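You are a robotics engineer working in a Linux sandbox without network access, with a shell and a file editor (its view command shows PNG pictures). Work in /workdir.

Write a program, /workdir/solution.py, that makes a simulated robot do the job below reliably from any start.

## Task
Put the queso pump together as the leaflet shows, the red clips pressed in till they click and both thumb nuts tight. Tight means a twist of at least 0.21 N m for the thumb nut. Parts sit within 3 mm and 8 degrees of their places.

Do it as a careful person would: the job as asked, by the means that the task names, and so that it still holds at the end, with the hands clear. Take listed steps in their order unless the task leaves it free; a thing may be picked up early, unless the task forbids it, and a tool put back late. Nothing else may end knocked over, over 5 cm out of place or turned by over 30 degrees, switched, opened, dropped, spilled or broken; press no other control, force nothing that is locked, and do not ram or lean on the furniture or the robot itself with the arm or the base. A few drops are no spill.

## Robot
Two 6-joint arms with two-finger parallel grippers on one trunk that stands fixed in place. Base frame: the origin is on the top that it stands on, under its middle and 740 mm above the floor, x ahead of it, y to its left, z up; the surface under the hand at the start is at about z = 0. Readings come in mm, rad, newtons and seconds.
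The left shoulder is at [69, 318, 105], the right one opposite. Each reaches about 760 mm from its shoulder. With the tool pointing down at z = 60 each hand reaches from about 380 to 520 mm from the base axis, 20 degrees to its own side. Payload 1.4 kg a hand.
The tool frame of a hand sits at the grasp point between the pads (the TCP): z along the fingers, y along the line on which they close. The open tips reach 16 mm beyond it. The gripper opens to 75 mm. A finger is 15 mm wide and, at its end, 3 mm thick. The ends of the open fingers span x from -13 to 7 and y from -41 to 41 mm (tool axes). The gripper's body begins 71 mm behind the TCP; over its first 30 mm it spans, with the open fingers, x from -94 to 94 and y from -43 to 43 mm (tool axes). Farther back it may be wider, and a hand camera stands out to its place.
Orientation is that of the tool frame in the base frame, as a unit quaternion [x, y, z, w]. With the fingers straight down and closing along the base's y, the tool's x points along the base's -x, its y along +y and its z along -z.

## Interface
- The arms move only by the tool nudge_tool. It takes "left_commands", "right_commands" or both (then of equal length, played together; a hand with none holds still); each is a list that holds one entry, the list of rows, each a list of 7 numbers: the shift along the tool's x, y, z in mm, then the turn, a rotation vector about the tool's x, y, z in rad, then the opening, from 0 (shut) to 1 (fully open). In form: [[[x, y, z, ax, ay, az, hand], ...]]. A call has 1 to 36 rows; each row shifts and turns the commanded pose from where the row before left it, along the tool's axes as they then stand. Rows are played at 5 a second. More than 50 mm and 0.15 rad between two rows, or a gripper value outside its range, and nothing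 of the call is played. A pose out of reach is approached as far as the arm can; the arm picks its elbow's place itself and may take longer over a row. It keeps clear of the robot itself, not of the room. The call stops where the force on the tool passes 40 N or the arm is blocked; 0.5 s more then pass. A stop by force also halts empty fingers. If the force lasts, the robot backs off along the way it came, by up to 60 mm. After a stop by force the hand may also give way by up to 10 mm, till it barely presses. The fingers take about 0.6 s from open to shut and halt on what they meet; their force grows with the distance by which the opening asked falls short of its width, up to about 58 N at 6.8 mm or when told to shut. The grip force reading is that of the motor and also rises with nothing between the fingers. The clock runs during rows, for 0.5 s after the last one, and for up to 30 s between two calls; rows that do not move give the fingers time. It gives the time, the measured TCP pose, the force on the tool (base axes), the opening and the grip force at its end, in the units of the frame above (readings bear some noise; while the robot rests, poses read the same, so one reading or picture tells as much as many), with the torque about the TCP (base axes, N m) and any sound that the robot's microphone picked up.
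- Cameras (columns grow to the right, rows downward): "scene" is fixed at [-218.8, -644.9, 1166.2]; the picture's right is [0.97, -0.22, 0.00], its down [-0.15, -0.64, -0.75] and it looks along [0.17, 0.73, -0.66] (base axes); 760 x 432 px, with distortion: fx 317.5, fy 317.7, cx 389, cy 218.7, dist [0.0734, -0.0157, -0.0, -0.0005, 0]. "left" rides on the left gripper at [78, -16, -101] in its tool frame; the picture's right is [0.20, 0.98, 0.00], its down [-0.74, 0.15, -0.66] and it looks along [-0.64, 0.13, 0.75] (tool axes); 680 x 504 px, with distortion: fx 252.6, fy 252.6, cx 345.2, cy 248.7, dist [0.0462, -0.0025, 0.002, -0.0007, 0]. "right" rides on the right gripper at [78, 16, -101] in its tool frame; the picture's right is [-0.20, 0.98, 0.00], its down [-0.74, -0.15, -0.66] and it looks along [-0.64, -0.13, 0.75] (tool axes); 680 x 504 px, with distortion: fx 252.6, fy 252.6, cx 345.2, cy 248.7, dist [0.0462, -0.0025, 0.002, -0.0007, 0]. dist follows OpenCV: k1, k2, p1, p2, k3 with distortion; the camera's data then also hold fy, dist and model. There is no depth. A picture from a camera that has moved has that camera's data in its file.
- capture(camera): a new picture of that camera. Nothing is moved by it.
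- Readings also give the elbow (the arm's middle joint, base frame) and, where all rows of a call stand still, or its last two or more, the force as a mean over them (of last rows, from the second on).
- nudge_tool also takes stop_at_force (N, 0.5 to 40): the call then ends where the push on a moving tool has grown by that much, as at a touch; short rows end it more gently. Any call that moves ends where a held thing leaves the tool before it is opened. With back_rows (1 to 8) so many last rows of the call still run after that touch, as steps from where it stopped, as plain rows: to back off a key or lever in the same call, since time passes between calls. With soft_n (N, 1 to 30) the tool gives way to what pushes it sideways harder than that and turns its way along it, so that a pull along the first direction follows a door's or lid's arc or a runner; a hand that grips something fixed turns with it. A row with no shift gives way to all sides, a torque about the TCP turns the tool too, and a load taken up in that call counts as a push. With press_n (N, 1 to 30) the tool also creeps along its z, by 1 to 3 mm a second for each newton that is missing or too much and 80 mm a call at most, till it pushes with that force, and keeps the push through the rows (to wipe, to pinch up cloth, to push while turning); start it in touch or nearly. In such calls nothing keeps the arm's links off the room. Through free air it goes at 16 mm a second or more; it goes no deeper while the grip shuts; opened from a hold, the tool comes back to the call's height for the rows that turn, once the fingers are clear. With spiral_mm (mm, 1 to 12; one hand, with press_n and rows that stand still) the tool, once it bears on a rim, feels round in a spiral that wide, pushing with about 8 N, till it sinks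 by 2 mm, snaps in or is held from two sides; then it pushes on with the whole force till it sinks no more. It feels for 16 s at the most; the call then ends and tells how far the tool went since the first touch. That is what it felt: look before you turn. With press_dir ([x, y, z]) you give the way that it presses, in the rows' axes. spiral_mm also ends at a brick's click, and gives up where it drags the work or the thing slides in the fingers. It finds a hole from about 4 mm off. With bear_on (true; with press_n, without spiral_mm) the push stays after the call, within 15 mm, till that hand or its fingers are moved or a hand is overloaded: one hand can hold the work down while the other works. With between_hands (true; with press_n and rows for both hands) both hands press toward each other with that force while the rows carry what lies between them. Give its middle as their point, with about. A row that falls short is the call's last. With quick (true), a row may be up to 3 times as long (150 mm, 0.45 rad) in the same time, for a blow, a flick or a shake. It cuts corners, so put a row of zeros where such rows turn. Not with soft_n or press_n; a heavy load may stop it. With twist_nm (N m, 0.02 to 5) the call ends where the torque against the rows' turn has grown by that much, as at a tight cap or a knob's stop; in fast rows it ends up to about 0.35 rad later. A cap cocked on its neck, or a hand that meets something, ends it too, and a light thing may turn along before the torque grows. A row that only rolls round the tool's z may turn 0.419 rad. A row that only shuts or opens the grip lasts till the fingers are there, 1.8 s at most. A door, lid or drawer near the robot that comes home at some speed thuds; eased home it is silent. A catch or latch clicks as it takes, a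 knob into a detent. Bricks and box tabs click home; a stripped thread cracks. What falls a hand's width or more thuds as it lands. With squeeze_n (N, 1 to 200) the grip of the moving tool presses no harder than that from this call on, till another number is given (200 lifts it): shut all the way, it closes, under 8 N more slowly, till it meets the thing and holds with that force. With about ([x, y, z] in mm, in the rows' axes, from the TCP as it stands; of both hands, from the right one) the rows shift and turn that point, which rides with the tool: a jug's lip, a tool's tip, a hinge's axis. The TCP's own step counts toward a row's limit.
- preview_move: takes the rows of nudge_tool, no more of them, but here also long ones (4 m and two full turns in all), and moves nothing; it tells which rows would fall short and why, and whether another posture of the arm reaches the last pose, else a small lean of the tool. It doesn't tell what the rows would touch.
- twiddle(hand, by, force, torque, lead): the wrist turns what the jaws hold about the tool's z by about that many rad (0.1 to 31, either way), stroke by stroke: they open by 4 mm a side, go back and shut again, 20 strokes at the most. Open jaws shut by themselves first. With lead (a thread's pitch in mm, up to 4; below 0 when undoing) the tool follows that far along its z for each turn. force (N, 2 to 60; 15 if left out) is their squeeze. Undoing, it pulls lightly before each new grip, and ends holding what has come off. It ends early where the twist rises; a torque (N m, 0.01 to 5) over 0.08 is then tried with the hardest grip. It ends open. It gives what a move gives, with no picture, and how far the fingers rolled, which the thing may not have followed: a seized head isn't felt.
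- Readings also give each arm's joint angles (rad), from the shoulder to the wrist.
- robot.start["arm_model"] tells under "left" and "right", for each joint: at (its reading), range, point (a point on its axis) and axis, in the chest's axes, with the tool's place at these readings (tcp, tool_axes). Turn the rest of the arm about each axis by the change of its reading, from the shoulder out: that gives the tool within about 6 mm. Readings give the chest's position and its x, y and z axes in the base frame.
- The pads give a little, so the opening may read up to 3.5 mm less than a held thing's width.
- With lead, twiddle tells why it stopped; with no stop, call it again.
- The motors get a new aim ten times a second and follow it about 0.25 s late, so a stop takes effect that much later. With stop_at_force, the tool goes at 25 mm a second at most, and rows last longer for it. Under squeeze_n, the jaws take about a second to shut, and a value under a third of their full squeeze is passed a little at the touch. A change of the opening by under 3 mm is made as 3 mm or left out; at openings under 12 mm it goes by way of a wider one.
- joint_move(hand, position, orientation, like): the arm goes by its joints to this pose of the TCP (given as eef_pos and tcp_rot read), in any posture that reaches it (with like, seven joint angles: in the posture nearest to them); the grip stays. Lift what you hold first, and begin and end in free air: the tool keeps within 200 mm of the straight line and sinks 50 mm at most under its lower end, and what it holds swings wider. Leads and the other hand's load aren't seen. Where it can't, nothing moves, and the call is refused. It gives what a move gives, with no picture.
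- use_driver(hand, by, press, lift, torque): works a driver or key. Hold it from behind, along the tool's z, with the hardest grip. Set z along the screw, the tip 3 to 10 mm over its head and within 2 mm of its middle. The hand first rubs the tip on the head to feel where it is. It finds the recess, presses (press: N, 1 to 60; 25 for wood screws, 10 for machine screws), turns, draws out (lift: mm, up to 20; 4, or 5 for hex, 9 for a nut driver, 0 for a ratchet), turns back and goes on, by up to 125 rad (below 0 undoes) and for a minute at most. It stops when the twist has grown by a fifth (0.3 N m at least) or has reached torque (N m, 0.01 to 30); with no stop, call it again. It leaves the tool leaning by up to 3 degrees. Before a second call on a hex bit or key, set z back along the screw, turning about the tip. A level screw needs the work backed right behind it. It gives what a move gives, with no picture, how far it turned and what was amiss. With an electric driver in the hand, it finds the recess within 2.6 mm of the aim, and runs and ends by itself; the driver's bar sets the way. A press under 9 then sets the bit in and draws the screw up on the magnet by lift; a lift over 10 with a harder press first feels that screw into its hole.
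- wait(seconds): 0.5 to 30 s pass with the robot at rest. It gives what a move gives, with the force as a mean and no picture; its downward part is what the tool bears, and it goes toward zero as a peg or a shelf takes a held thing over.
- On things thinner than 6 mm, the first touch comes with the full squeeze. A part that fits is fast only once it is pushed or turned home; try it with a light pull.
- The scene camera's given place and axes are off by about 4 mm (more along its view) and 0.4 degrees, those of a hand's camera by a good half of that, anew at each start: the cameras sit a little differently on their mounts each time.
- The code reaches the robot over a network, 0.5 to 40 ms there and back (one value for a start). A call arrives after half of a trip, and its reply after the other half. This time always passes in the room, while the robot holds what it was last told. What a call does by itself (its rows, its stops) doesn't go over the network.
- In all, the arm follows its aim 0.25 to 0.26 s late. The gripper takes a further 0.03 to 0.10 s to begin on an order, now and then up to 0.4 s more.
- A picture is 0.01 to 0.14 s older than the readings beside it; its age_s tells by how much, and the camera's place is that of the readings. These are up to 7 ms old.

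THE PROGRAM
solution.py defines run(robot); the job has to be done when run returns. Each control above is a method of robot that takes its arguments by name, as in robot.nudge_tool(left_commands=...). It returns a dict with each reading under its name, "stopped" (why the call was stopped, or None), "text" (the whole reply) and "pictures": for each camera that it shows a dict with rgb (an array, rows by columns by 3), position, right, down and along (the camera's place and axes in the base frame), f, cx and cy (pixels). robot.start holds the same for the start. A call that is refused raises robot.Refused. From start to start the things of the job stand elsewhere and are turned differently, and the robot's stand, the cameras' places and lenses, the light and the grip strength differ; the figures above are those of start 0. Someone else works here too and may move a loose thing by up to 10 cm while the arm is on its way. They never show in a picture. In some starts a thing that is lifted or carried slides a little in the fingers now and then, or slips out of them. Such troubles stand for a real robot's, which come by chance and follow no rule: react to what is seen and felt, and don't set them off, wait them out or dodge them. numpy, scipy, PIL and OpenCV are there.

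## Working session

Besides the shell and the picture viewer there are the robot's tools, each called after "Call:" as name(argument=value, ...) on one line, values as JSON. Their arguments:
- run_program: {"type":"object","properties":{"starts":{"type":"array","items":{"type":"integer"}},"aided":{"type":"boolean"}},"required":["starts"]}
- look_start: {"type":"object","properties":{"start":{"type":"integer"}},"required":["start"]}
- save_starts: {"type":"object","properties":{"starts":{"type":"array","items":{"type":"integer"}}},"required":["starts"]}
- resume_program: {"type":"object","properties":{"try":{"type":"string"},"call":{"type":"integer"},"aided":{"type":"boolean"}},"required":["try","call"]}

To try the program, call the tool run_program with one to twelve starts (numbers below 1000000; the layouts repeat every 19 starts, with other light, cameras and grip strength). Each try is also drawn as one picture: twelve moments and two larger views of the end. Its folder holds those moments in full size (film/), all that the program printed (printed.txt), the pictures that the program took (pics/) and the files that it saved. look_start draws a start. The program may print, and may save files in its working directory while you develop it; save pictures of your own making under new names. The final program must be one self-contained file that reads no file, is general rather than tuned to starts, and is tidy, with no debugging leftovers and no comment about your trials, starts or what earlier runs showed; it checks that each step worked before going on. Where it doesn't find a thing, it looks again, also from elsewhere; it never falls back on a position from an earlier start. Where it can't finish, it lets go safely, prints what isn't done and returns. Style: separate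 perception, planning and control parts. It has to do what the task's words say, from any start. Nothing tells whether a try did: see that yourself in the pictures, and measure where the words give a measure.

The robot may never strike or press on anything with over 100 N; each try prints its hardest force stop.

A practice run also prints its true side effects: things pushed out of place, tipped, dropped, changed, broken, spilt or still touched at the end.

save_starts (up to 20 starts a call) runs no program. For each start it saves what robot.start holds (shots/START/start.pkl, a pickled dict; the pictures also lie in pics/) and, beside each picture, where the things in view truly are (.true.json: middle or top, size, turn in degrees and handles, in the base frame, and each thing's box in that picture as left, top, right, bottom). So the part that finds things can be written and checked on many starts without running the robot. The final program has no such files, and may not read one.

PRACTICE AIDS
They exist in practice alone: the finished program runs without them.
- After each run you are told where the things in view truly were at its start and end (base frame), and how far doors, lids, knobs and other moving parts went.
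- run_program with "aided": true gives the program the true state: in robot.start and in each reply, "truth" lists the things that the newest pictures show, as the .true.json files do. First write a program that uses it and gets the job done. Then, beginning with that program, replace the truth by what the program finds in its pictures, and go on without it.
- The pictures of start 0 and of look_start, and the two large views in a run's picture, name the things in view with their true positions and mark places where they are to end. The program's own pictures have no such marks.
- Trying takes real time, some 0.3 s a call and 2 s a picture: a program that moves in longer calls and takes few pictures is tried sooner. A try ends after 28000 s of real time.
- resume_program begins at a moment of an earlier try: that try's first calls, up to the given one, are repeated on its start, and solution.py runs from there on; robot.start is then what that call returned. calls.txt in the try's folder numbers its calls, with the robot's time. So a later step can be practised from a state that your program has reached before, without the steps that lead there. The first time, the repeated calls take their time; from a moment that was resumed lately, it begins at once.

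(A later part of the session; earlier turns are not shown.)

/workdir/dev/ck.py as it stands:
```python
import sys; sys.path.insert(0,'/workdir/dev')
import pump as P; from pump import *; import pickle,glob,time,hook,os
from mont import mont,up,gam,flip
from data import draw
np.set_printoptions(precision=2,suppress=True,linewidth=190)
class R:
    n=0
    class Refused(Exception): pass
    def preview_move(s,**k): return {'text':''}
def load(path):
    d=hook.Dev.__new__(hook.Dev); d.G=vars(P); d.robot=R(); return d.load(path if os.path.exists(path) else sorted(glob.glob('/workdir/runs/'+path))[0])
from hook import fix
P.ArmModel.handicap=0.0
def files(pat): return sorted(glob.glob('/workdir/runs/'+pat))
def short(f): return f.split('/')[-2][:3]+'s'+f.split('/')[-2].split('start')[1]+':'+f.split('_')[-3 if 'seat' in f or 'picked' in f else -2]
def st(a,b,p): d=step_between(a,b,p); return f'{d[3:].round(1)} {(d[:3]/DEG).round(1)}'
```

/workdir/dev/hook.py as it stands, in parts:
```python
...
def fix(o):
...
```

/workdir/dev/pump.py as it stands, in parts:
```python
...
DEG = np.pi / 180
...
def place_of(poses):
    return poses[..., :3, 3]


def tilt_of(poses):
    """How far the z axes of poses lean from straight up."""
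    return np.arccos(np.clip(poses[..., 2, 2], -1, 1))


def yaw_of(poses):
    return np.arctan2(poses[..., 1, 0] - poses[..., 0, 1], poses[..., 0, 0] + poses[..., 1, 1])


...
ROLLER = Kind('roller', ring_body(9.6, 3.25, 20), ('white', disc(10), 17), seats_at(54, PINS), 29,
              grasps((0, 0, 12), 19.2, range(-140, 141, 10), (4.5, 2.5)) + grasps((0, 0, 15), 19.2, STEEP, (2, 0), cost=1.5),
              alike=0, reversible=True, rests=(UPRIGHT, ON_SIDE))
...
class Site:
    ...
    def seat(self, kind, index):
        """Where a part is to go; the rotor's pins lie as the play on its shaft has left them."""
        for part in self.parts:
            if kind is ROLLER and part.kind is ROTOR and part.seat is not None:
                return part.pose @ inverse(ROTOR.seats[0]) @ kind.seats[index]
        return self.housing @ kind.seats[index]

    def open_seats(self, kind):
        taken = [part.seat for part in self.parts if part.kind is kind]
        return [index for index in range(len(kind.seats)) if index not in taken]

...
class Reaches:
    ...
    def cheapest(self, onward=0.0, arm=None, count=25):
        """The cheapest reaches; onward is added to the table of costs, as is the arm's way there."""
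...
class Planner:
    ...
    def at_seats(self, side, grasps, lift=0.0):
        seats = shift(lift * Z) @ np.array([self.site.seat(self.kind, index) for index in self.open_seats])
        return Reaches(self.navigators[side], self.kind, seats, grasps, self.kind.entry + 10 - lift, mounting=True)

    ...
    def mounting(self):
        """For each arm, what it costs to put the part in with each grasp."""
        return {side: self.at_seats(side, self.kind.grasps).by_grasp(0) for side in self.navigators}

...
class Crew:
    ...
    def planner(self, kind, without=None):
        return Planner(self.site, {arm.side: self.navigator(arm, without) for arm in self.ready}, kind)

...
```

```bash
cd /workdir; cat > dev/t_x.py <<'E'
from ck import *
for n in ('0235','0276','0290','0304'):
    job=fix(load(files(f'031_start216/ck_{n}_picked*')[0])); crew=job.crew; site=job.site
    held=crew.held; pl=crew.planner(ROLLER)
    print(n,'housing',place_of(site.housing),yaw_of(site.housing)/DEG,[a.side for a in crew.ready],pl.open_seats,place_of(site.seat(ROLLER,pl.open_seats[0])))
    for lift in pl.LIFTS:
        r=pl.at_seats(held.arm.side,[held.grasp],lift).cheapest()
        print('  lift',lift,[round(x.cost,1) for x in r[:5]])
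    for side in pl.mounting:
        m=pl.mounting[side]; o=np.argsort(m)[:8]
        print('  ',side,[(int(i),round(m[i],1)) for i in o], np.isfinite(m).sum())
    print('  grasp',place_of(held.grasp.pose),tilt_of(held.grasp.pose)/DEG,'nominal',place_of(held.origin.grasp.pose),tilt_of(held.origin.grasp.pose)/DEG)
E
cd dev; OMP_NUM_THREADS=1 python3 t_x.py; cat ../src/48_tracking.py
```

```text
0235 housing [351.4  -47.85  12.24] 0.5086169607147778 ['right', 'left'] [2] [367.5  -61.65  66.34]
  lift 0.0 []
  lift 2.0 []
  lift 4.5 []
   right [(26, np.float64(3.7)), (64, np.float64(5.6)), (65, np.float64(5.7)), (62, np.float64(7.2)), (4, np.float64(inf)), (5, np.float64(inf)), (2, np.float64(inf)), (0, np.float64(inf))] 4
   left [(65, np.float64(3.7)), (25, np.float64(4.0)), (64, np.float64(5.2)), (62, np.float64(6.5)), (4, np.float64(inf)), (5, np.float64(inf)), (2, np.float64(inf)), (0, np.float64(inf))] 4
  grasp [-13.32  -0.06   8.96] 91.77191302292853 nominal [-13.5   0.   11. ] 90.00000000000001
0276 housing [351.4  -47.85  12.24] 0.5086169607147778 ['right', 'left'] [2] [367.5  -61.65  66.34]
  lift 0.0 []
  lift 2.0 []
  lift 4.5 [np.float64(3.8)]
   right [(26, np.float64(3.7)), (64, np.float64(5.6)), (65, np.float64(5.7)), (62, np.float64(7.2)), (4, np.float64(inf)), (5, np.float64(inf)), (2, np.float64(inf)), (0, np.float64(inf))] 4
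   left [(65, np.float64(3.7)), (25, np.float64(4.0)), (64, np.float64(5.2)), (62, np.float64(6.5)), (4, np.float64(inf)), (5, np.float64(inf)), (2, np.float64(inf)), (0, np.float64(inf))] 4
  grasp [-4.11  0.01 24.  ] 171.34464750885283 nominal [-2.98  0.   23.15] 170.00000000000003
0290 housing [351.4  -47.85  12.24] 0.5086169607147778 ['right', 'left'] [2] [367.5  -61.65  66.34]
  lift 0.0 []
  lift 2.0 []
  lift 4.5 []
   right [(26, np.float64(3.7)), (64, np.float64(5.6)), (65, np.float64(5.7)), (62, np.float64(7.2)), (4, np.float64(inf)), (5, np.float64(inf)), (2, np.float64(inf)), (0, np.float64(inf))] 4
   left [(65, np.float64(3.7)), (25, np.float64(4.0)), (64, np.float64(5.2)), (62, np.float64(6.5)), (4, np.float64(inf)), (5, np.float64(inf)), (2, np.float64(inf)), (0, np.float64(inf))] 4
  grasp [-5.59 -0.19 22.12] 171.78570828606183 nominal [-2.98  0.   23.15] 170.00000000000003
0304 housing [351.4  -47.85  12.24] 0.5086169607147778 ['right', 'left'] [2] [367.5  -61.65  66.34]
  lift 0.0 []
  lift 2.0 []
  lift 4.5 []
   right [(26, np.float64(3.7)), (64, np.float64(5.6)), (65, np.float64(5.7)), (62, np.float64(7.2)), (4, np.float64(inf)), (5, np.float64(inf)), (2, np.float64(inf)), (0, np.float64(inf))] 4
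   left [(65, np.float64(3.7)), (25, np.float64(4.0)), (64, np.float64(5.2)), (62, np.float64(6.5)), (4, np.float64(inf)), (5, np.float64(inf)), (2, np.float64(inf)), (0, np.float64(inf))] 4
  grasp [-6.02  0.27 22.51] 171.86193971102497 nominal [-2.98  0.   23.15] 170.00000000000003
# ----------------------------------------------------------------------------------------------
# Perception: following things that have been found
# ----------------------------------------------------------------------------------------------

def follow_housing(picture, site, held=()):
    """The housing's pose as a picture shows it.  If it has been moved, the site is told.

    Where too little of it shows, the parts in it still tell whether it has been moved by much.
    """
    def fitted(body, hiding, reach):
        screens = [(part.kind.body, part.pose) for part in hiding] + list(held)
        start = slide_onto_edges(body, site.housing, picture, reach, screens)
        return fit_edges(body, start, [picture], (0.004, 0.004, 0.02, 3, 3, 0.8), (4, 3, 2, 2), screens, prior=site.housing)

    fit = fitted(HOUSING, site.parts, 6)
    if fit.length < 300:
        fit = fitted(site.assembly(), [part for part in site.parts if not part.home], 12)
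        in_place = norm(step_between(site.housing, fit.pose, 100 * Z)[3:5]) < 2.5
        if fit.length < 400 or in_place and fit.support > 0.5:
            return site.housing
    if fit.support < 0.5:
        raise Astray('the housing is not where it was')
    step = step_between(site.housing, fit.pose, 70 * Z) * (0, 0, 1, 1, 1, 0)
    if norm(step * (0, 0, 80, 1, 1, 0)) > 1.0:
        site.move_housing(moved(site.housing, step, place_of(site.housing)))
    return fit.pose


def register(picture, site, held=()):
    """Puts a picture's camera where the housing in it says; gives the way back to the arm's frame."""
    back = follow_housing(picture, site, held)
    back = back @ inverse(site.housing)
    picture.pose, picture.tool = inverse(back) @ picture.pose, inverse(back) @ picture.tool
    picture.from_world = inverse(picture.pose)
    return back


def follow_rotor(pictures, site, held=()):
    """Corrects the pose of the mounted rotor within its play; its rollers go along."""
    rotor = next(part for part in site.parts if part.kind is ROTOR)
    screens = site.screens(rotor.middle, rotor) + list(held)
    fit = fit_edges(ROTOR.body, rotor.pose, pictures, (0.002, 0.002, 0.02, 0.25, 0.25, 0.1), (3, 2, 2), screens)
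    if fit.support > 0.4:
        for part in site.parts:
            if part.kind is ROLLER and part.seat is not None:
                part.pose = fit.pose @ inverse(rotor.pose) @ part.pose
        rotor.pose = fit.pose


def follow_part(part, pictures, site, twins=False):
    """Corrects the pose of a loose part from pictures; tells whether the last one still shows it."""
    kind, screens = part.kind, site.screens(part.middle, part)
    start = likeliest(kind.body, part.pose[None], pictures, (7.5, 7.5, 0), screens)[0]
    fit = fit_edges(kind.body, start, pictures, (0.06, 0.06, 0.1, 3, 3, 1.5), (5, 4, 3, 2, 2), screens)
    if twins:
        fit = truest_twin(kind, fit, pictures, screens)
    fit = at_rest(kind, fit, pictures, screens, site) or above_ground(kind, fit, pictures, screens, site)
    last = fit_edges(kind.body, fit.pose, pictures[-1:], (0.03, 0.03, 0.03, 2, 2, 1), (4, 3, 2), screens)
    there = fit.support > kind.plain and (last.support > 0.45 or last.length < 40)
    if there:
        part.pose = fit.pose
    return there


def follow_held(kind, grasp, picture):
    """The grasp as a picture shows it, which differs if the part has slid; None if it's gone."""
    pose = picture.tool @ inverse(grasp.pose)
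    stayed = fit_edges(kind.body, pose, [picture], (0.006, 0.006, 0.006, 0.3, 0.3, 0.3), (3, 2, 2))
    best = fit_edges(kind.body, pose, [picture], (0.05, 0.15, 0.05, 3, 1, 3), (6, 4, 3, 2, 2), axes=picture.tool)
    if best.support < 0.65:
        pinch = apply(picture.tool, 10 * Z)
        tried = np.array([moved(pose, np.r_[angle * picture.tool[:3, 1], 0, 0, 0], pinch)
                          for angle in np.arange(-60, 61, 4 if kind.large else 10) * DEG])
        fits = [fit_edges(kind.body, start, [picture], (0.05, 0.15, 0.05, 3, 1, 3), (4, 3, 2, 2), axes=picture.tool)
                for start in likeliest(kind.body, tried, [picture], (9, 9, 0))]
        best = max(fits + [best], key=lambda fit: fit.merit)
    if stayed.support > best.support - 0.06:
        best = stayed
    return Grasp(inverse(best.pose) @ picture.tool, grasp.width, 0.0, grasp.mounting_cost) if best.support > 0.42 else None


def first_held(reach, kind, picture):
    """The grasp just after the fingers have shut, when the part still has its old height."""
    planned, found = inverse(reach.grasp.pose), inverse(picture.tool) @ reach.pose
    step = step_between(planned, found, kind.body.middle) * (0, 1, 0, 1, 0, 1)
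    pose = picture.tool @ moved(planned, step, apply(planned, kind.body.middle))
    fit = fit_edges(kind.body, pose, [picture], (0.012, 0.012, 0.05, 2, 2, 0.5), (5, 4, 3, 2, 2))
    return Grasp(inverse(fit.pose if fit.support > 0.5 else pose) @ picture.tool, reach.grasp.width, 0.0, reach.grasp.mounting_cost)


def fit_at_seat(part, seat, pictures, site):
    """The fit of a part that has been put in: in its seat, or wherever it has stuck on the way."""
    kind, screens = part.kind, site.screens(part.middle, part)
    higher = shift(np.outer(np.arange(0, kind.entry + 5, 2.5), site.housing[:3, 2])) @ seat
    fits = [fit_edges(kind.body, start, pictures, (0.03, 0.03, 0.06, 0.7, 0.7, 1.5), (4, 3, 2, 2), screens)
            for start in [part.pose, *likeliest(kind.body, higher, pictures, (1.5, 1.5, 0), screens, 2)]]
    return max(fits, key=lambda fit: fit.support + 0.08 * (fit is fits[0]))
```

```bash
cd /workdir; grep -n "def hides" -A22 src/20_shapes.py; cat src/82_finding.py | sed -n 95,151p; grep -v "outright\|  run " runs/031_start230/log.txt | grep -n "clip" | cut -c1-200 | head -40; ls runs/031_start230/*.pkl | xargs -n1 basename | tr '\n' ' '; cat dev/watch.py | cut -c1-260
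```

```text
85:    def hides(self, points, eye, grown=-0.35):
86-        """For each point, whether the body stands between it and the eye."""
87-        rays = points - eye
88-        nearest = np.clip(rays @ (self.middle - eye) / np.sum(rays * rays, 1), 0, 1)
89-        hidden = norm(eye + nearest[:, None] * rays - self.middle, axis=1) < self.radius + 1
90-        if hidden.any():
91-            planes, firsts = self.faces
92-            at_point = planes[:, :3] @ points[hidden].T.astype('f4') + (planes[:, 3:] - grown)
93-            at_eye = planes[:, :3] @ eye[:, None].astype('f4') + (planes[:, 3:] - grown)
94-            crossing = at_point / (at_point - at_eye + 1e-9)
95-            enters = np.where(at_point > 0, np.where(at_eye > 0, 2, crossing), 0)
96-            leaves = np.where(at_eye > 0, crossing, 1)
97-            hidden[hidden] = (np.maximum.reduceat(enters, firsts) < np.minimum.reduceat(leaves, firsts)).any(0)
98-        return hidden
99-
100-    def edges(self, eye):
101-        """Points on the edges that show from an eye, and the piece of edge each stands for."""
102-        points, pieces, flank = self.samples[:, :3], self.samples[:, 3:6], self.samples[:, 6:]
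103-        along = unit(pieces)
104-        toward = eye - points
105-        toward -= along * np.sum(toward * along, 1, keepdims=True)
106-        sine = np.clip(flank / (norm(toward, axis=1, keepdims=True) + 1e-6), -1, 1)
107-        toward = unit(toward)
    arm.model.handicap = 2.0
    arm.trust_command()
    crew.ready.append(arm)


def find_housing_again(crew):
    """Looks from high up for the housing, which has been moved."""
    site, arm, body, pictures = crew.site, crew.working, crew.site.assembly(), []
    for distances in ((250, 300), (300, 360)):
        with site.in_doubt():
            views = views_of(crew.navigator(arm), apply(site.housing, RACE_TOP * Z), distances)
            pictures += crew.pictures_from(arm, varied(views, [arm.aim], 3))
        sightings = [sight(body, site.housing, picture, 50) for picture in pictures]
        sightings.append(search_housing(pictures, site.board, body)[1])
        fits = []
        for seen in filter(None, sightings):
            step = step_between(site.housing, seen.pose, place_of(site.housing)) * (0, 0, 1, 1, 1, 0)
            start = moved(site.housing, step, place_of(site.housing))
            fits.append(fit_edges(body, start, pictures, (0.01, 0.01, 0.2, 30, 30, 1), (8, 6, 4, 3, 2, 2)))
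        best = max(fits, key=lambda fit: fit.support, default=Fit(None))
        if best.support > 0.5:
            return site.move_housing(best.pose)
    raise Setback('the housing is not in view')


def hunt(crew, kind, pictures, rounds=8):
    """Looks for one more part, near where it was last seen and then all over; tells whether it is found."""
    site, known, last_seen = crew.site, len(crew.site.parts), crew.site.missing.get(kind)
    places = Grid(*site.area, 20.0).places.reshape(-1, 2)
    places = np.c_[places, site.surface(places) + 10]
    places = places[crew.navigator(crew.working).terrain.height_near(places, 5) < places[:, 2] + 40]
    worth = 1.0 * (np.min([norm(places - FOOT[arm.side], axis=1) for arm in crew.ready], 0) < 580)
    if last_seen is not None:
        worth *= 0.05 + np.exp(-0.5 * (norm(places[:, :2] - last_seen[:2], axis=1) / 80) ** 2)
    neighbours = norm(places[:, None, :2] - places[:, :2], axis=2) < 60

    def count_in(new):
        for picture in new:
            worth[picture.shows(places, site.furniture) & (norm(places - picture.eye, axis=1) < 400)] *= 0.4

    count_in(pictures)
    for _ in range(rounds):
        focus = places[(neighbours @ worth).argmax(), :2]
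        for _ in range(3):
            near = neighbours[(neighbours @ worth).argmax()]
            eyes = [picture.eye for picture in pictures[-2:]]
            new = crew.look_at(places[near & (worth >= np.median(worth[near]))], eyes)
            pictures += new
            worth[near] *= 0.6
            count_in(new)
        for area, shown in (((focus - 190, focus + 190), pictures[-6:]), (site.area, pictures)):
            search_parts(kind, 1, Mosaic(shown, site, area), site)
            if len(site.parts) > known:
                site.missing.pop(kind, None)
                return True
    site.missing.pop(kind, None)
    return False
4:[37 61s] housing [281.9 280.6  12.1] 168.7 parts [('tube', [415.0, 553.0, 20.0]), ('cover', [390.0, 68.0, 35.0]), ('retainer', [394.0, 688.0, 20.0]), ('rotor', [290.0, 535.0, 28.0]), ('bush', [190.0
169:[336 600s] choose clip left cost 10.2 seat 0 w 32/46 at [413. 297.  30.] lean 0
170:[341 610s]  follow_part clip True 0.86/823 0.86/415 [421.8 297.3  16.8] tilt 90 ov77
171:[341 610s] inspected clip ['ov78', 'ov79']
172:[341 610s] choose clip left cost 10.7 seat 0 w 33/45 at [168. 179.  29.] lean 0
173:[345 620s]  follow_part clip True 0.74/947 0.68/398 [166.8 177.6  16.7] tilt 90 ov80
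174:[345 620s] inspected clip ['ov81', 'ov82']
175:[345 620s] choose clip left cost 10.7 seat 0 w 33/45 at [168. 178.  30.] lean 0
176:[347 626s]  follow_part clip True 0.85/395 0.88/390 [166.2 178.9  17.1] tilt 90 ov83
177:[347 626s] choose clip left cost 10.0 seat 0 w 33/47 at [167. 180.  30.] lean 0
183:[358 644s] choose clip left cost 7.1 seat 0 w 32/44 at [192.  91.  29.] lean 40
184:[364 653s]  follow_part clip True 0.82/970 0.81/475 [209.9  91.1  17.1] tilt 90 ov87
185:[364 653s] inspected clip ['ov88', 'ov89']
186:[364 653s] choose clip left cost 7.7 seat 0 w 32/44 at [191.  91.  29.] lean 40
187:[366 659s]  follow_part clip True 0.73/352 0.78/348 [209.6  91.9  17.3] tilt 90 ov90
188:[366 659s] choose clip left cost 6.9 seat 0 w 32/46 at [190.  92.  30.] lean 40
194:[378 684s] choose clip left cost 0.8 seat 0 w 12/26 at [209. 560.  50.] lean 0
195:[383 696s]  follow_part clip True 0.54/946 0.79/461 [208.1 563.8  29.5] tilt 1 ov94
196:[383 696s] inspected clip ['ov95', 'ov96']
197:[383 696s] choose clip left cost 0.8 seat 0 w 12/26 at [207. 563.  51.] lean 1
198:[385 701s]  follow_part clip True 0.81/265 0.82/264 [209.1 562.1  27.6] tilt 0 ov97
199:[385 701s] choose clip left cost 0.5 seat 0 w 12/26 at [208. 562.  49.] lean 0
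213:[414 749s]  at seat clip 0.84 [ 0.7 -0.3 -2.8] [ 1.1 -0.1  0.4]deg ['ov102', 'ov103']
214:[414 749s] DONE clip
215:[414 749s] choose clip left cost 10.7 seat 0 w 32/44 at [413. 297.  30.] lean 0
216:[416 754s]  follow_part clip True 0.89/134 0.90/133 [420.5 297.8  18.2] tilt 90 ov104
217:[416 754s] choose clip left cost 10.0 seat 0 w 32/46 at [412. 298.  31.] lean 0
223:[427 775s] choose clip left cost 7.1 seat 0 w 32/44 at [218. 545.  29.] lean 40
224:[433 783s]  follow_part clip True 0.81/1020 0.82/525 [212.1 558.9  17.6] tilt 90 ov108
225:[433 783s] inspected clip ['ov109', 'ov110']
226:[433 783s] choose clip left cost 7.1 seat 0 w 32/44 at [221. 543.  28.] lean 40
227:[436 788s]  follow_part clip False 0.19/365 0.19/371 [212.1 558.9  17.6] tilt 90 ov111
228:[436 788s] !! clip: it is not where it was
229:[442 796s] hunt clip True [211. 558.  18.]
230:[442 796s] choose clip left cost 7.1 seat 0 w 32/44 at [219. 544.  30.] lean 40
231:[446 802s]  follow_part clip True 0.79/989 0.84/503 [211.1 558.1  17.7] tilt 90 ov112
232:[446 802s] inspected clip ['ov113', 'ov114']
233:[446 802s] choose clip left cost 7.1 seat 0 w 32/44 at [219. 544.  30.] lean 40
234:[449 812s]  follow_part clip True 0.76/183 0.75/166 [210.7 553.6  20.4] tilt 91 ov115
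235:[449 812s] choose clip left cost 7.9 seat 0 w 32/44 at [217. 537.  34.] lean 42
ck_0037_survey.pkl ck_0041_insp_bush.pkl ck_0048_picked_bush.pkl ck_0062_picked_bush.pkl ck_0088_bush.pkl ck_0088_seat_bush.pkl ck_0097_picked_rotor.pkl ck_0115_rotor.pkl ck_0115_seat_rotor.pkl ck_0126_picked_roller.pkl ck_0147_roller.pkl ck_0147_seat_roller.pkl ck_0154_picked_roller.pkl ck_0175_roller.pkl ck_0175_seat_roller.pkl ck_0182_picked_roller.pkl ck_0203_roller.pkl ck_0203_seat_roller.pkl ck_0210_picked_roller.pkl ck_0228_roller.pkl ck_0228_seat_roller.pkl ck_0232_insp_retainer.pkl ck_0241_picked_retainer.pkl ck_0255_picked_retainer.pkl ck_0273_retainer.pkl ck_0273_seat_retainer.pkl ck_0277_insp_nut.pkl ck_0300_picked_tube.pkl ck_0317_picked_tube.pkl ck_0336_seat_tube.pkl ck_0336_tube.pkl ck_0341_insp_clip.pkl ck_0345_insp_clip.pkl ck_0352_picked_clip.pkl ck_0364_insp_clip.pkl ck_0371_picked_clip.pkl ck_0383_insp_clip.pkl ck_0390_picked_clip.pkl ck_0414_clip.pkl ck_0414_seat_clip.pkl ck_0421_picked_clip.pkl ck_0433_insp_clip.pkl ck_0446_insp_clip.pkl ck_0457_insp_clip.pkl ck_0470_insp_clip.pkl ck_0489_insp_clip.pkl ck_0503_insp_clip.pkl ck_0516_insp_clip.pkl ck_0524_picked_clip.pkl ck_0536_insp_clip.pkl ck_0562_insp_clip.pkl ck_0569_picked_clip.pkl ck_0581_insp_clip.pkl ck_0589_picked_clip.pkl ck_0601_insp_clip.pkl ck_0609_picked_clip.pkl ck_0621_insp_clip.pkl ck_0629_picked_clip.pkl ck_0641_insp_clip.pkl ck_0649_picked_clip.pkl ck_0661_insp_clip.pkl ck_0669_picked_clip.pkl ck_0681_insp_clip.pkl ck_0689_picked_clip.pkl ck_0701_insp_clip.pkl ck_0709_picked_clip.pkl ck_0721_insp_clip.pkl # what the development hook logs
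def on_follow_part(r,part,pictures,site,twins=False): s.say(' follow_part',part.kind.name,r,sup(2),part.middle.round(1),f'tilt {tilt_of(part.pose)/DEG:.0f}',s.overlay('part',pictures[-1],[(part.kind.body,part.pose)]))
s.wrap('follow_part',on_follow_part)
def on_first(r,reach,kind,pic): s.say(' first_held',sup(),st(inverse(reach.grasp.pose),inverse(r.pose),kind.body.middle),f'w {pic.opening:.1f}',s.overlay('first',pic,[(kind.body,pic.tool@inverse(r.pose))]))
s.wrap('first_held',on_first)
def on_held(r,kind,grasp,pic): s.say(' follow_held',sup(2),r and st(inverse(grasp.pose),inverse(r.pose),kind.body.middle),f'w {pic.opening:.1f}',s.overlay('held',pic,[(kind.body,pic.tool@inverse((r or grasp).pose)),(HOUSING,s.job.site.housing)],45))
s.wrap('follow_held',on_held)
s.wrap('follow_housing',lambda r,pic,site,held=(): s.say('  housing',sup(),st(site.housing,r,70*Z)))
s.wrap('land',lambda r,*a: s.say(' land miss',r.round(1)))
def on_seat(r,part,seat,pictures,site):
    kind=part.kind
    s.say(' at seat',kind.name,f'{r.support:.2f}',st(part.pose,r.pose,kind.body.middle),[s.overlay('seat',p,[(kind.body,r.pose)]) for p in pictures])
    s.save((part,seat,pictures,site),'seat_'+kind.name)
s.wrap('fit_at_seat',on_seat)
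def reach_text(r): return r and f'{r.side} cost {r.cost:.1f} seat {r.seat} w {r.grasp.width:.0f}/{r.opening:.0f} at {place_of(r.tool).round()} lean {180-tilt_of(r.tool)/DEG:.0f}'
s.wrap('choose',lambda r,*a: s.say('choose',r[0].kind.name,reach_text(r[1])),'Handling')
s.wrap('places',lambda r,*a: s.say('places',len(r),r and reach_text(r[0])),'Planner')
def on_run(r,self,tool,*a,**k): s.say('  run',a,'tip miss',st(tool,self.arm.tool,FINGERTIP),'F',self.arm.force)
for n in ('to','down'): s.wrap(n,on_run,'RunUp')
s.wrap('wiggle',lambda r,self,*a: s.say('  wiggle',a,place_of(self.arm.tool).round(1),'F',self.arm.force),'RunUp')
def on_send(r,self,rows,**k):
    extra={a:b for a,b in self.reply.items() if 'sound' in a or 'hear' in a}
    if r or extra: s.say('  reply',r,extra)
    if r=='fell short': s.say('   TEXT',self.reply['text'].split('out of reach')[1].split('\n')[0][:200],'rows',len(rows),'motors',self.motors); s.save((s.job,rows,getattr(s,'trail',None)),'short')
s.wrap('send',on_send,'Arm')
s.wrap('advance',lambda r,self,kind: (s.say('DONE',kind.name),s.save(self,kind.name)),'Job')
s.wrap('pick',lambda r,self,part,reach: s.save(s.job,'picked_'+part.kind.name),'Handling')
s.wrap('__init__',lambda r,self,*a: setattr(s,'job',self),'Job')
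s.wrap('inspect',lambda r,self,part: (s.say('inspected',part.kind.name,[s.overlay('insp',p,[(part.kind.body,part.pose)]) for p in part.close_ups or ()]),s.save(s.job,'insp_'+part.kind.name)),'Handling')
def on_push(r,self,part,push): t=f'push {part.kind.name} {part.middle.round()} by {push.shift.round()} c{push.cost:.1f} lean {180-tilt_of(push.tools[0])/DEG:.0f} z{apply(push.tools,FINGERTIP)[[0,1,-1],2].round()}'; s.say('PUSHED',t); s.notes.append(t)
s.wrap('push',on_push,'Handling')
s.wrap('hunt',lambda r,crew,kind,*a: s.say('hunt',kind.name,r,r and crew.site.parts[-1].middle.round()))
s.wrap('cornered',lambda r,self,kind: r and s.say('cornered',kind.name,[p.middle.round() for p in r]),'Handling')
s.wrap('find_housing_again',lambda r,crew: s.say('housing again',place_of(crew.site.housing).round(1),round(yaw_of(crew.site.housing)/DEG,1)))
s.wrap('choose_push',lambda r,self,part: s.say('choose_push',r and (r.side,round(r.cost,1),r.shift.round())),'Handling')
co=Arm.command_outright
def outright(self,command):
    before=place_of(self.tool); n=self.calls; co(self,command); s.say('  outright after',n,'moved',(place_of(self.tool)-before).round(1),'heading',self.heading.round(1))
Arm.command_outright=outright
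s.pictures=[]
s.wrap('calibrate',lambda r,*a: s.pictures.extend(r))
def on_survey(r,crew,*a):
    s.job.pictures=s.pictures; s.save(s.job,'survey'); site=crew.site; s.job.pictures=[]
    s.say('housing',place_of(site.housing).round(1),f'{yaw_of(site.housing)/DEG:.1f}','parts',[(p.kind.name,p.middle.round().tolist()) for p in site.parts])
s.wrap('survey',on_survey)
gb=Screwing.go_back
def go_back(self): s.say(f'  twist {self.twist:.2f} span {self.span/DEG:.0f}'); gb(self)
Screwing.go_back=go_back
s.wrap('tighten',lambda r,self: s.say('  tighten',r),'Screwing')
s.wrap('press',lambda r,arm,*a: s.say('  press',r))

pl=Arm.play
def play(self,postures,rest=0): s.trail=(self.aim,self.command,np.array(postures),self.opening,self.width); return pl(self,postures,rest)
Arm.play=play
s.wrap('calibrate_far',lambda r,crew,arm,place: s.say('far arm',(arm.model.errors[:9]/DEG).round(1),arm.model.errors[9:12].round(1)))
def on_use_board(r,self,*a): s.say('  calib',[sum(b is k for b,*_ in self.sightings) for k in (HOUSING,BOARD)])
s.wrap('use_board',on_use_board,'Calibration')
sp=search_parts
def search(kind,count,mosaic,site):
    if count==1 and site.surveyed and s.job and not s.pictures or count==1 and s.robot.n>130: s.hunted=(kind,[p for p,_ in mosaic.views],copy(site),list(site.parts))
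    n=len(site.parts); sp(kind,count,mosaic,site)
    if len(site.parts)==n and getattr(s,'hunted',None) and 3<len(s.hunted[1])<10: s.save(s.hunted,'miss_'+kind.name)
G['search_parts']=search
```

```bash
cd /workdir; for d in runs/031_start2* runs/02[4-9]_start*; do grep -h "^\[[0-9]* [0-9]*s\] \(cornered\|PUSHED\|choose_push\)" -B1 -A1 $d/log.txt 2>/dev/null | cut -c1-130 | head -12 | sed "s|^|${d#runs/} |"; done | head -90
```

```text
031_start213 [336 596s] choose nut None
031_start213 [336 596s] cornered nut [array([155., 390.,  13.])]
031_start213 [336 596s] choose nut None
031_start213 [336 596s] cornered nut [array([155., 390.,  13.])]
031_start213 [336 596s] choose nut left cost 12.0 seat 0 w 30/42 at [153. 395.  27.] lean 26
031_start213 [336 596s] choose nut None
031_start213 [336 596s] cornered nut [array([155., 390.,  13.])]
031_start213 [340 608s]  follow_part nut True 0.72/785 0.70/393 [153.7 389.3  13.1] tilt 50 ov77
031_start213 --
031_start213 [340 608s] choose nut None
031_start213 [340 608s] cornered nut [array([154., 389.,  13.])]
031_start213 [340 608s] choose nut None
031_start219 [272 467s] choose clip None
031_start219 [272 467s] cornered clip [array([140., 293.,  11.])]
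031_start219 [272 467s] choose clip None
031_start219 [272 467s] cornered clip [array([140., 293.,  11.])]
031_start219 [272 467s] choose clip None
031_start219 --
031_start219 [276 478s] choose clip None
031_start219 [276 478s] cornered clip [array([140., 292.,  11.])]
031_start219 [276 478s] choose clip None
031_start219 [276 478s] cornered clip [array([140., 292.,  11.])]
031_start219 [276 478s] choose clip None
031_start219 [276 478s] choose_push ('left', np.float64(2.7), array([ -30., -137.,    0.]))
031_start220 [274 480s] choose nut None
031_start220 [274 480s] cornered nut [array([116., 236.,   8.])]
031_start220 [274 480s] choose nut None
031_start220 [274 480s] cornered nut [array([116., 236.,   8.])]
031_start220 [274 480s] choose nut None
031_start220 --
031_start220 [278 492s] choose nut None
031_start220 [278 492s] cornered nut [array([116., 236.,   9.])]
031_start220 [278 492s] choose nut None
031_start220 [278 492s] cornered nut [array([116., 236.,   9.])]
031_start220 [278 492s] choose nut None
031_start220 [278 492s] choose_push ('left', np.float64(2.5), array([ -1., -80.,   0.]))
031_start222 [264 460s] choose clip None
031_start222 [264 460s] cornered clip [array([147., 348.,  13.])]
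031_start222 [264 460s] choose clip None
031_start222 [264 460s] cornered clip [array([147., 348.,  13.])]
031_start222 [264 460s] choose clip None
031_start222 --
031_start222 [268 470s] choose clip None
031_start222 [268 470s] cornered clip [array([146., 350.,  13.])]
031_start222 [268 470s] choose clip None
031_start222 [268 470s] cornered clip [array([146., 350.,  13.])]
031_start222 [268 470s] choose clip None
031_start222 [268 470s] choose_push ('left', np.float64(1.9), array([-37., 135.,   0.]))
031_start223 [291 493s] choose clip None
031_start223 [291 493s] cornered clip [array([192., 350.,  16.])]
031_start223 [291 493s] choose clip None
031_start223 [291 493s] cornered clip [array([192., 350.,  16.])]
031_start223 [291 493s] choose clip left cost 12.8 seat 0 w 33/40 at [186. 353.  32.] lean 20
031_start223 [291 493s] choose clip None
031_start223 [291 493s] cornered clip [array([192., 350.,  16.])]
031_start223 [295 506s]  follow_part clip True 0.81/877 0.87/341 [190.7 349.8  15.8] tilt 90 ov63
031_start223 --
031_start223 [295 506s] choose clip None
031_start223 [295 506s] cornered clip [array([191., 350.,  16.])]
031_start223 [295 506s] choose clip None
031_start225 [144 276s] choose roller None
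031_start225 [144 276s] cornered roller [array([ 164., -278.,   10.])]
031_start225 [146 285s]  follow_part roller True 0.75/198 0.80/197 [293.  278.7  21.7] tilt 0 ov17
031_start225 --
031_start225 [175 327s] choose roller None
031_start225 [175 327s] cornered roller [array([ 164., -278.,   10.])]
031_start225 [177 333s]  follow_part roller True 0.84/199 0.87/198 [461.  190.4  21.5] tilt 0 ov25
031_start225 --
031_start225 [211 383s] choose roller None
031_start225 [211 383s] cornered roller [array([ 164., -278.,   10.])]
031_start225 [214 396s]  follow_part roller True 0.83/196 0.85/196 [ 340.5 -162.3   22.3] tilt 0 ov34
031_start225 --
031_start227 [296 496s] choose clip None
031_start227 [296 496s] cornered clip [array([174., 360.,  16.])]
031_start227 [296 496s] choose clip None
031_start227 [296 496s] cornered clip [array([174., 360.,  16.])]
031_start227 [296 496s] choose clip left cost 12.8 seat 0 w 32/39 at [172. 348.  33.] lean 10
031_start227 [296 496s] choose clip None
031_start227 [296 496s] cornered clip [array([174., 360.,  16.])]
031_start227 [300 507s]  follow_part clip True 0.81/871 0.89/346 [174.4 359.   16.7] tilt 90 ov66
031_start227 --
031_start227 [300 507s] choose clip None
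031_start227 [300 507s] cornered clip [array([174., 359.,  17.])]
031_start227 [300 507s] choose clip None
031_start228 [286 496s] choose clip left cost 15.4 seat 0 w 33/38 at [163. 248.  30.] lean 2
031_start228 [286 496s] cornered clip [array([165., 248.,  13.])]
031_start228 [286 496s] choose clip left cost 15.4 seat 0 w 33/38 at [163. 248.  30.] lean 2
031_start228 [286 496s] cornered clip [array([165., 248.,  13.])]
031_start228 [286 496s] choose clip left cost 15.4 seat 0 w 33/38 at [163. 248.  30.] lean 2
031_start228 --
```

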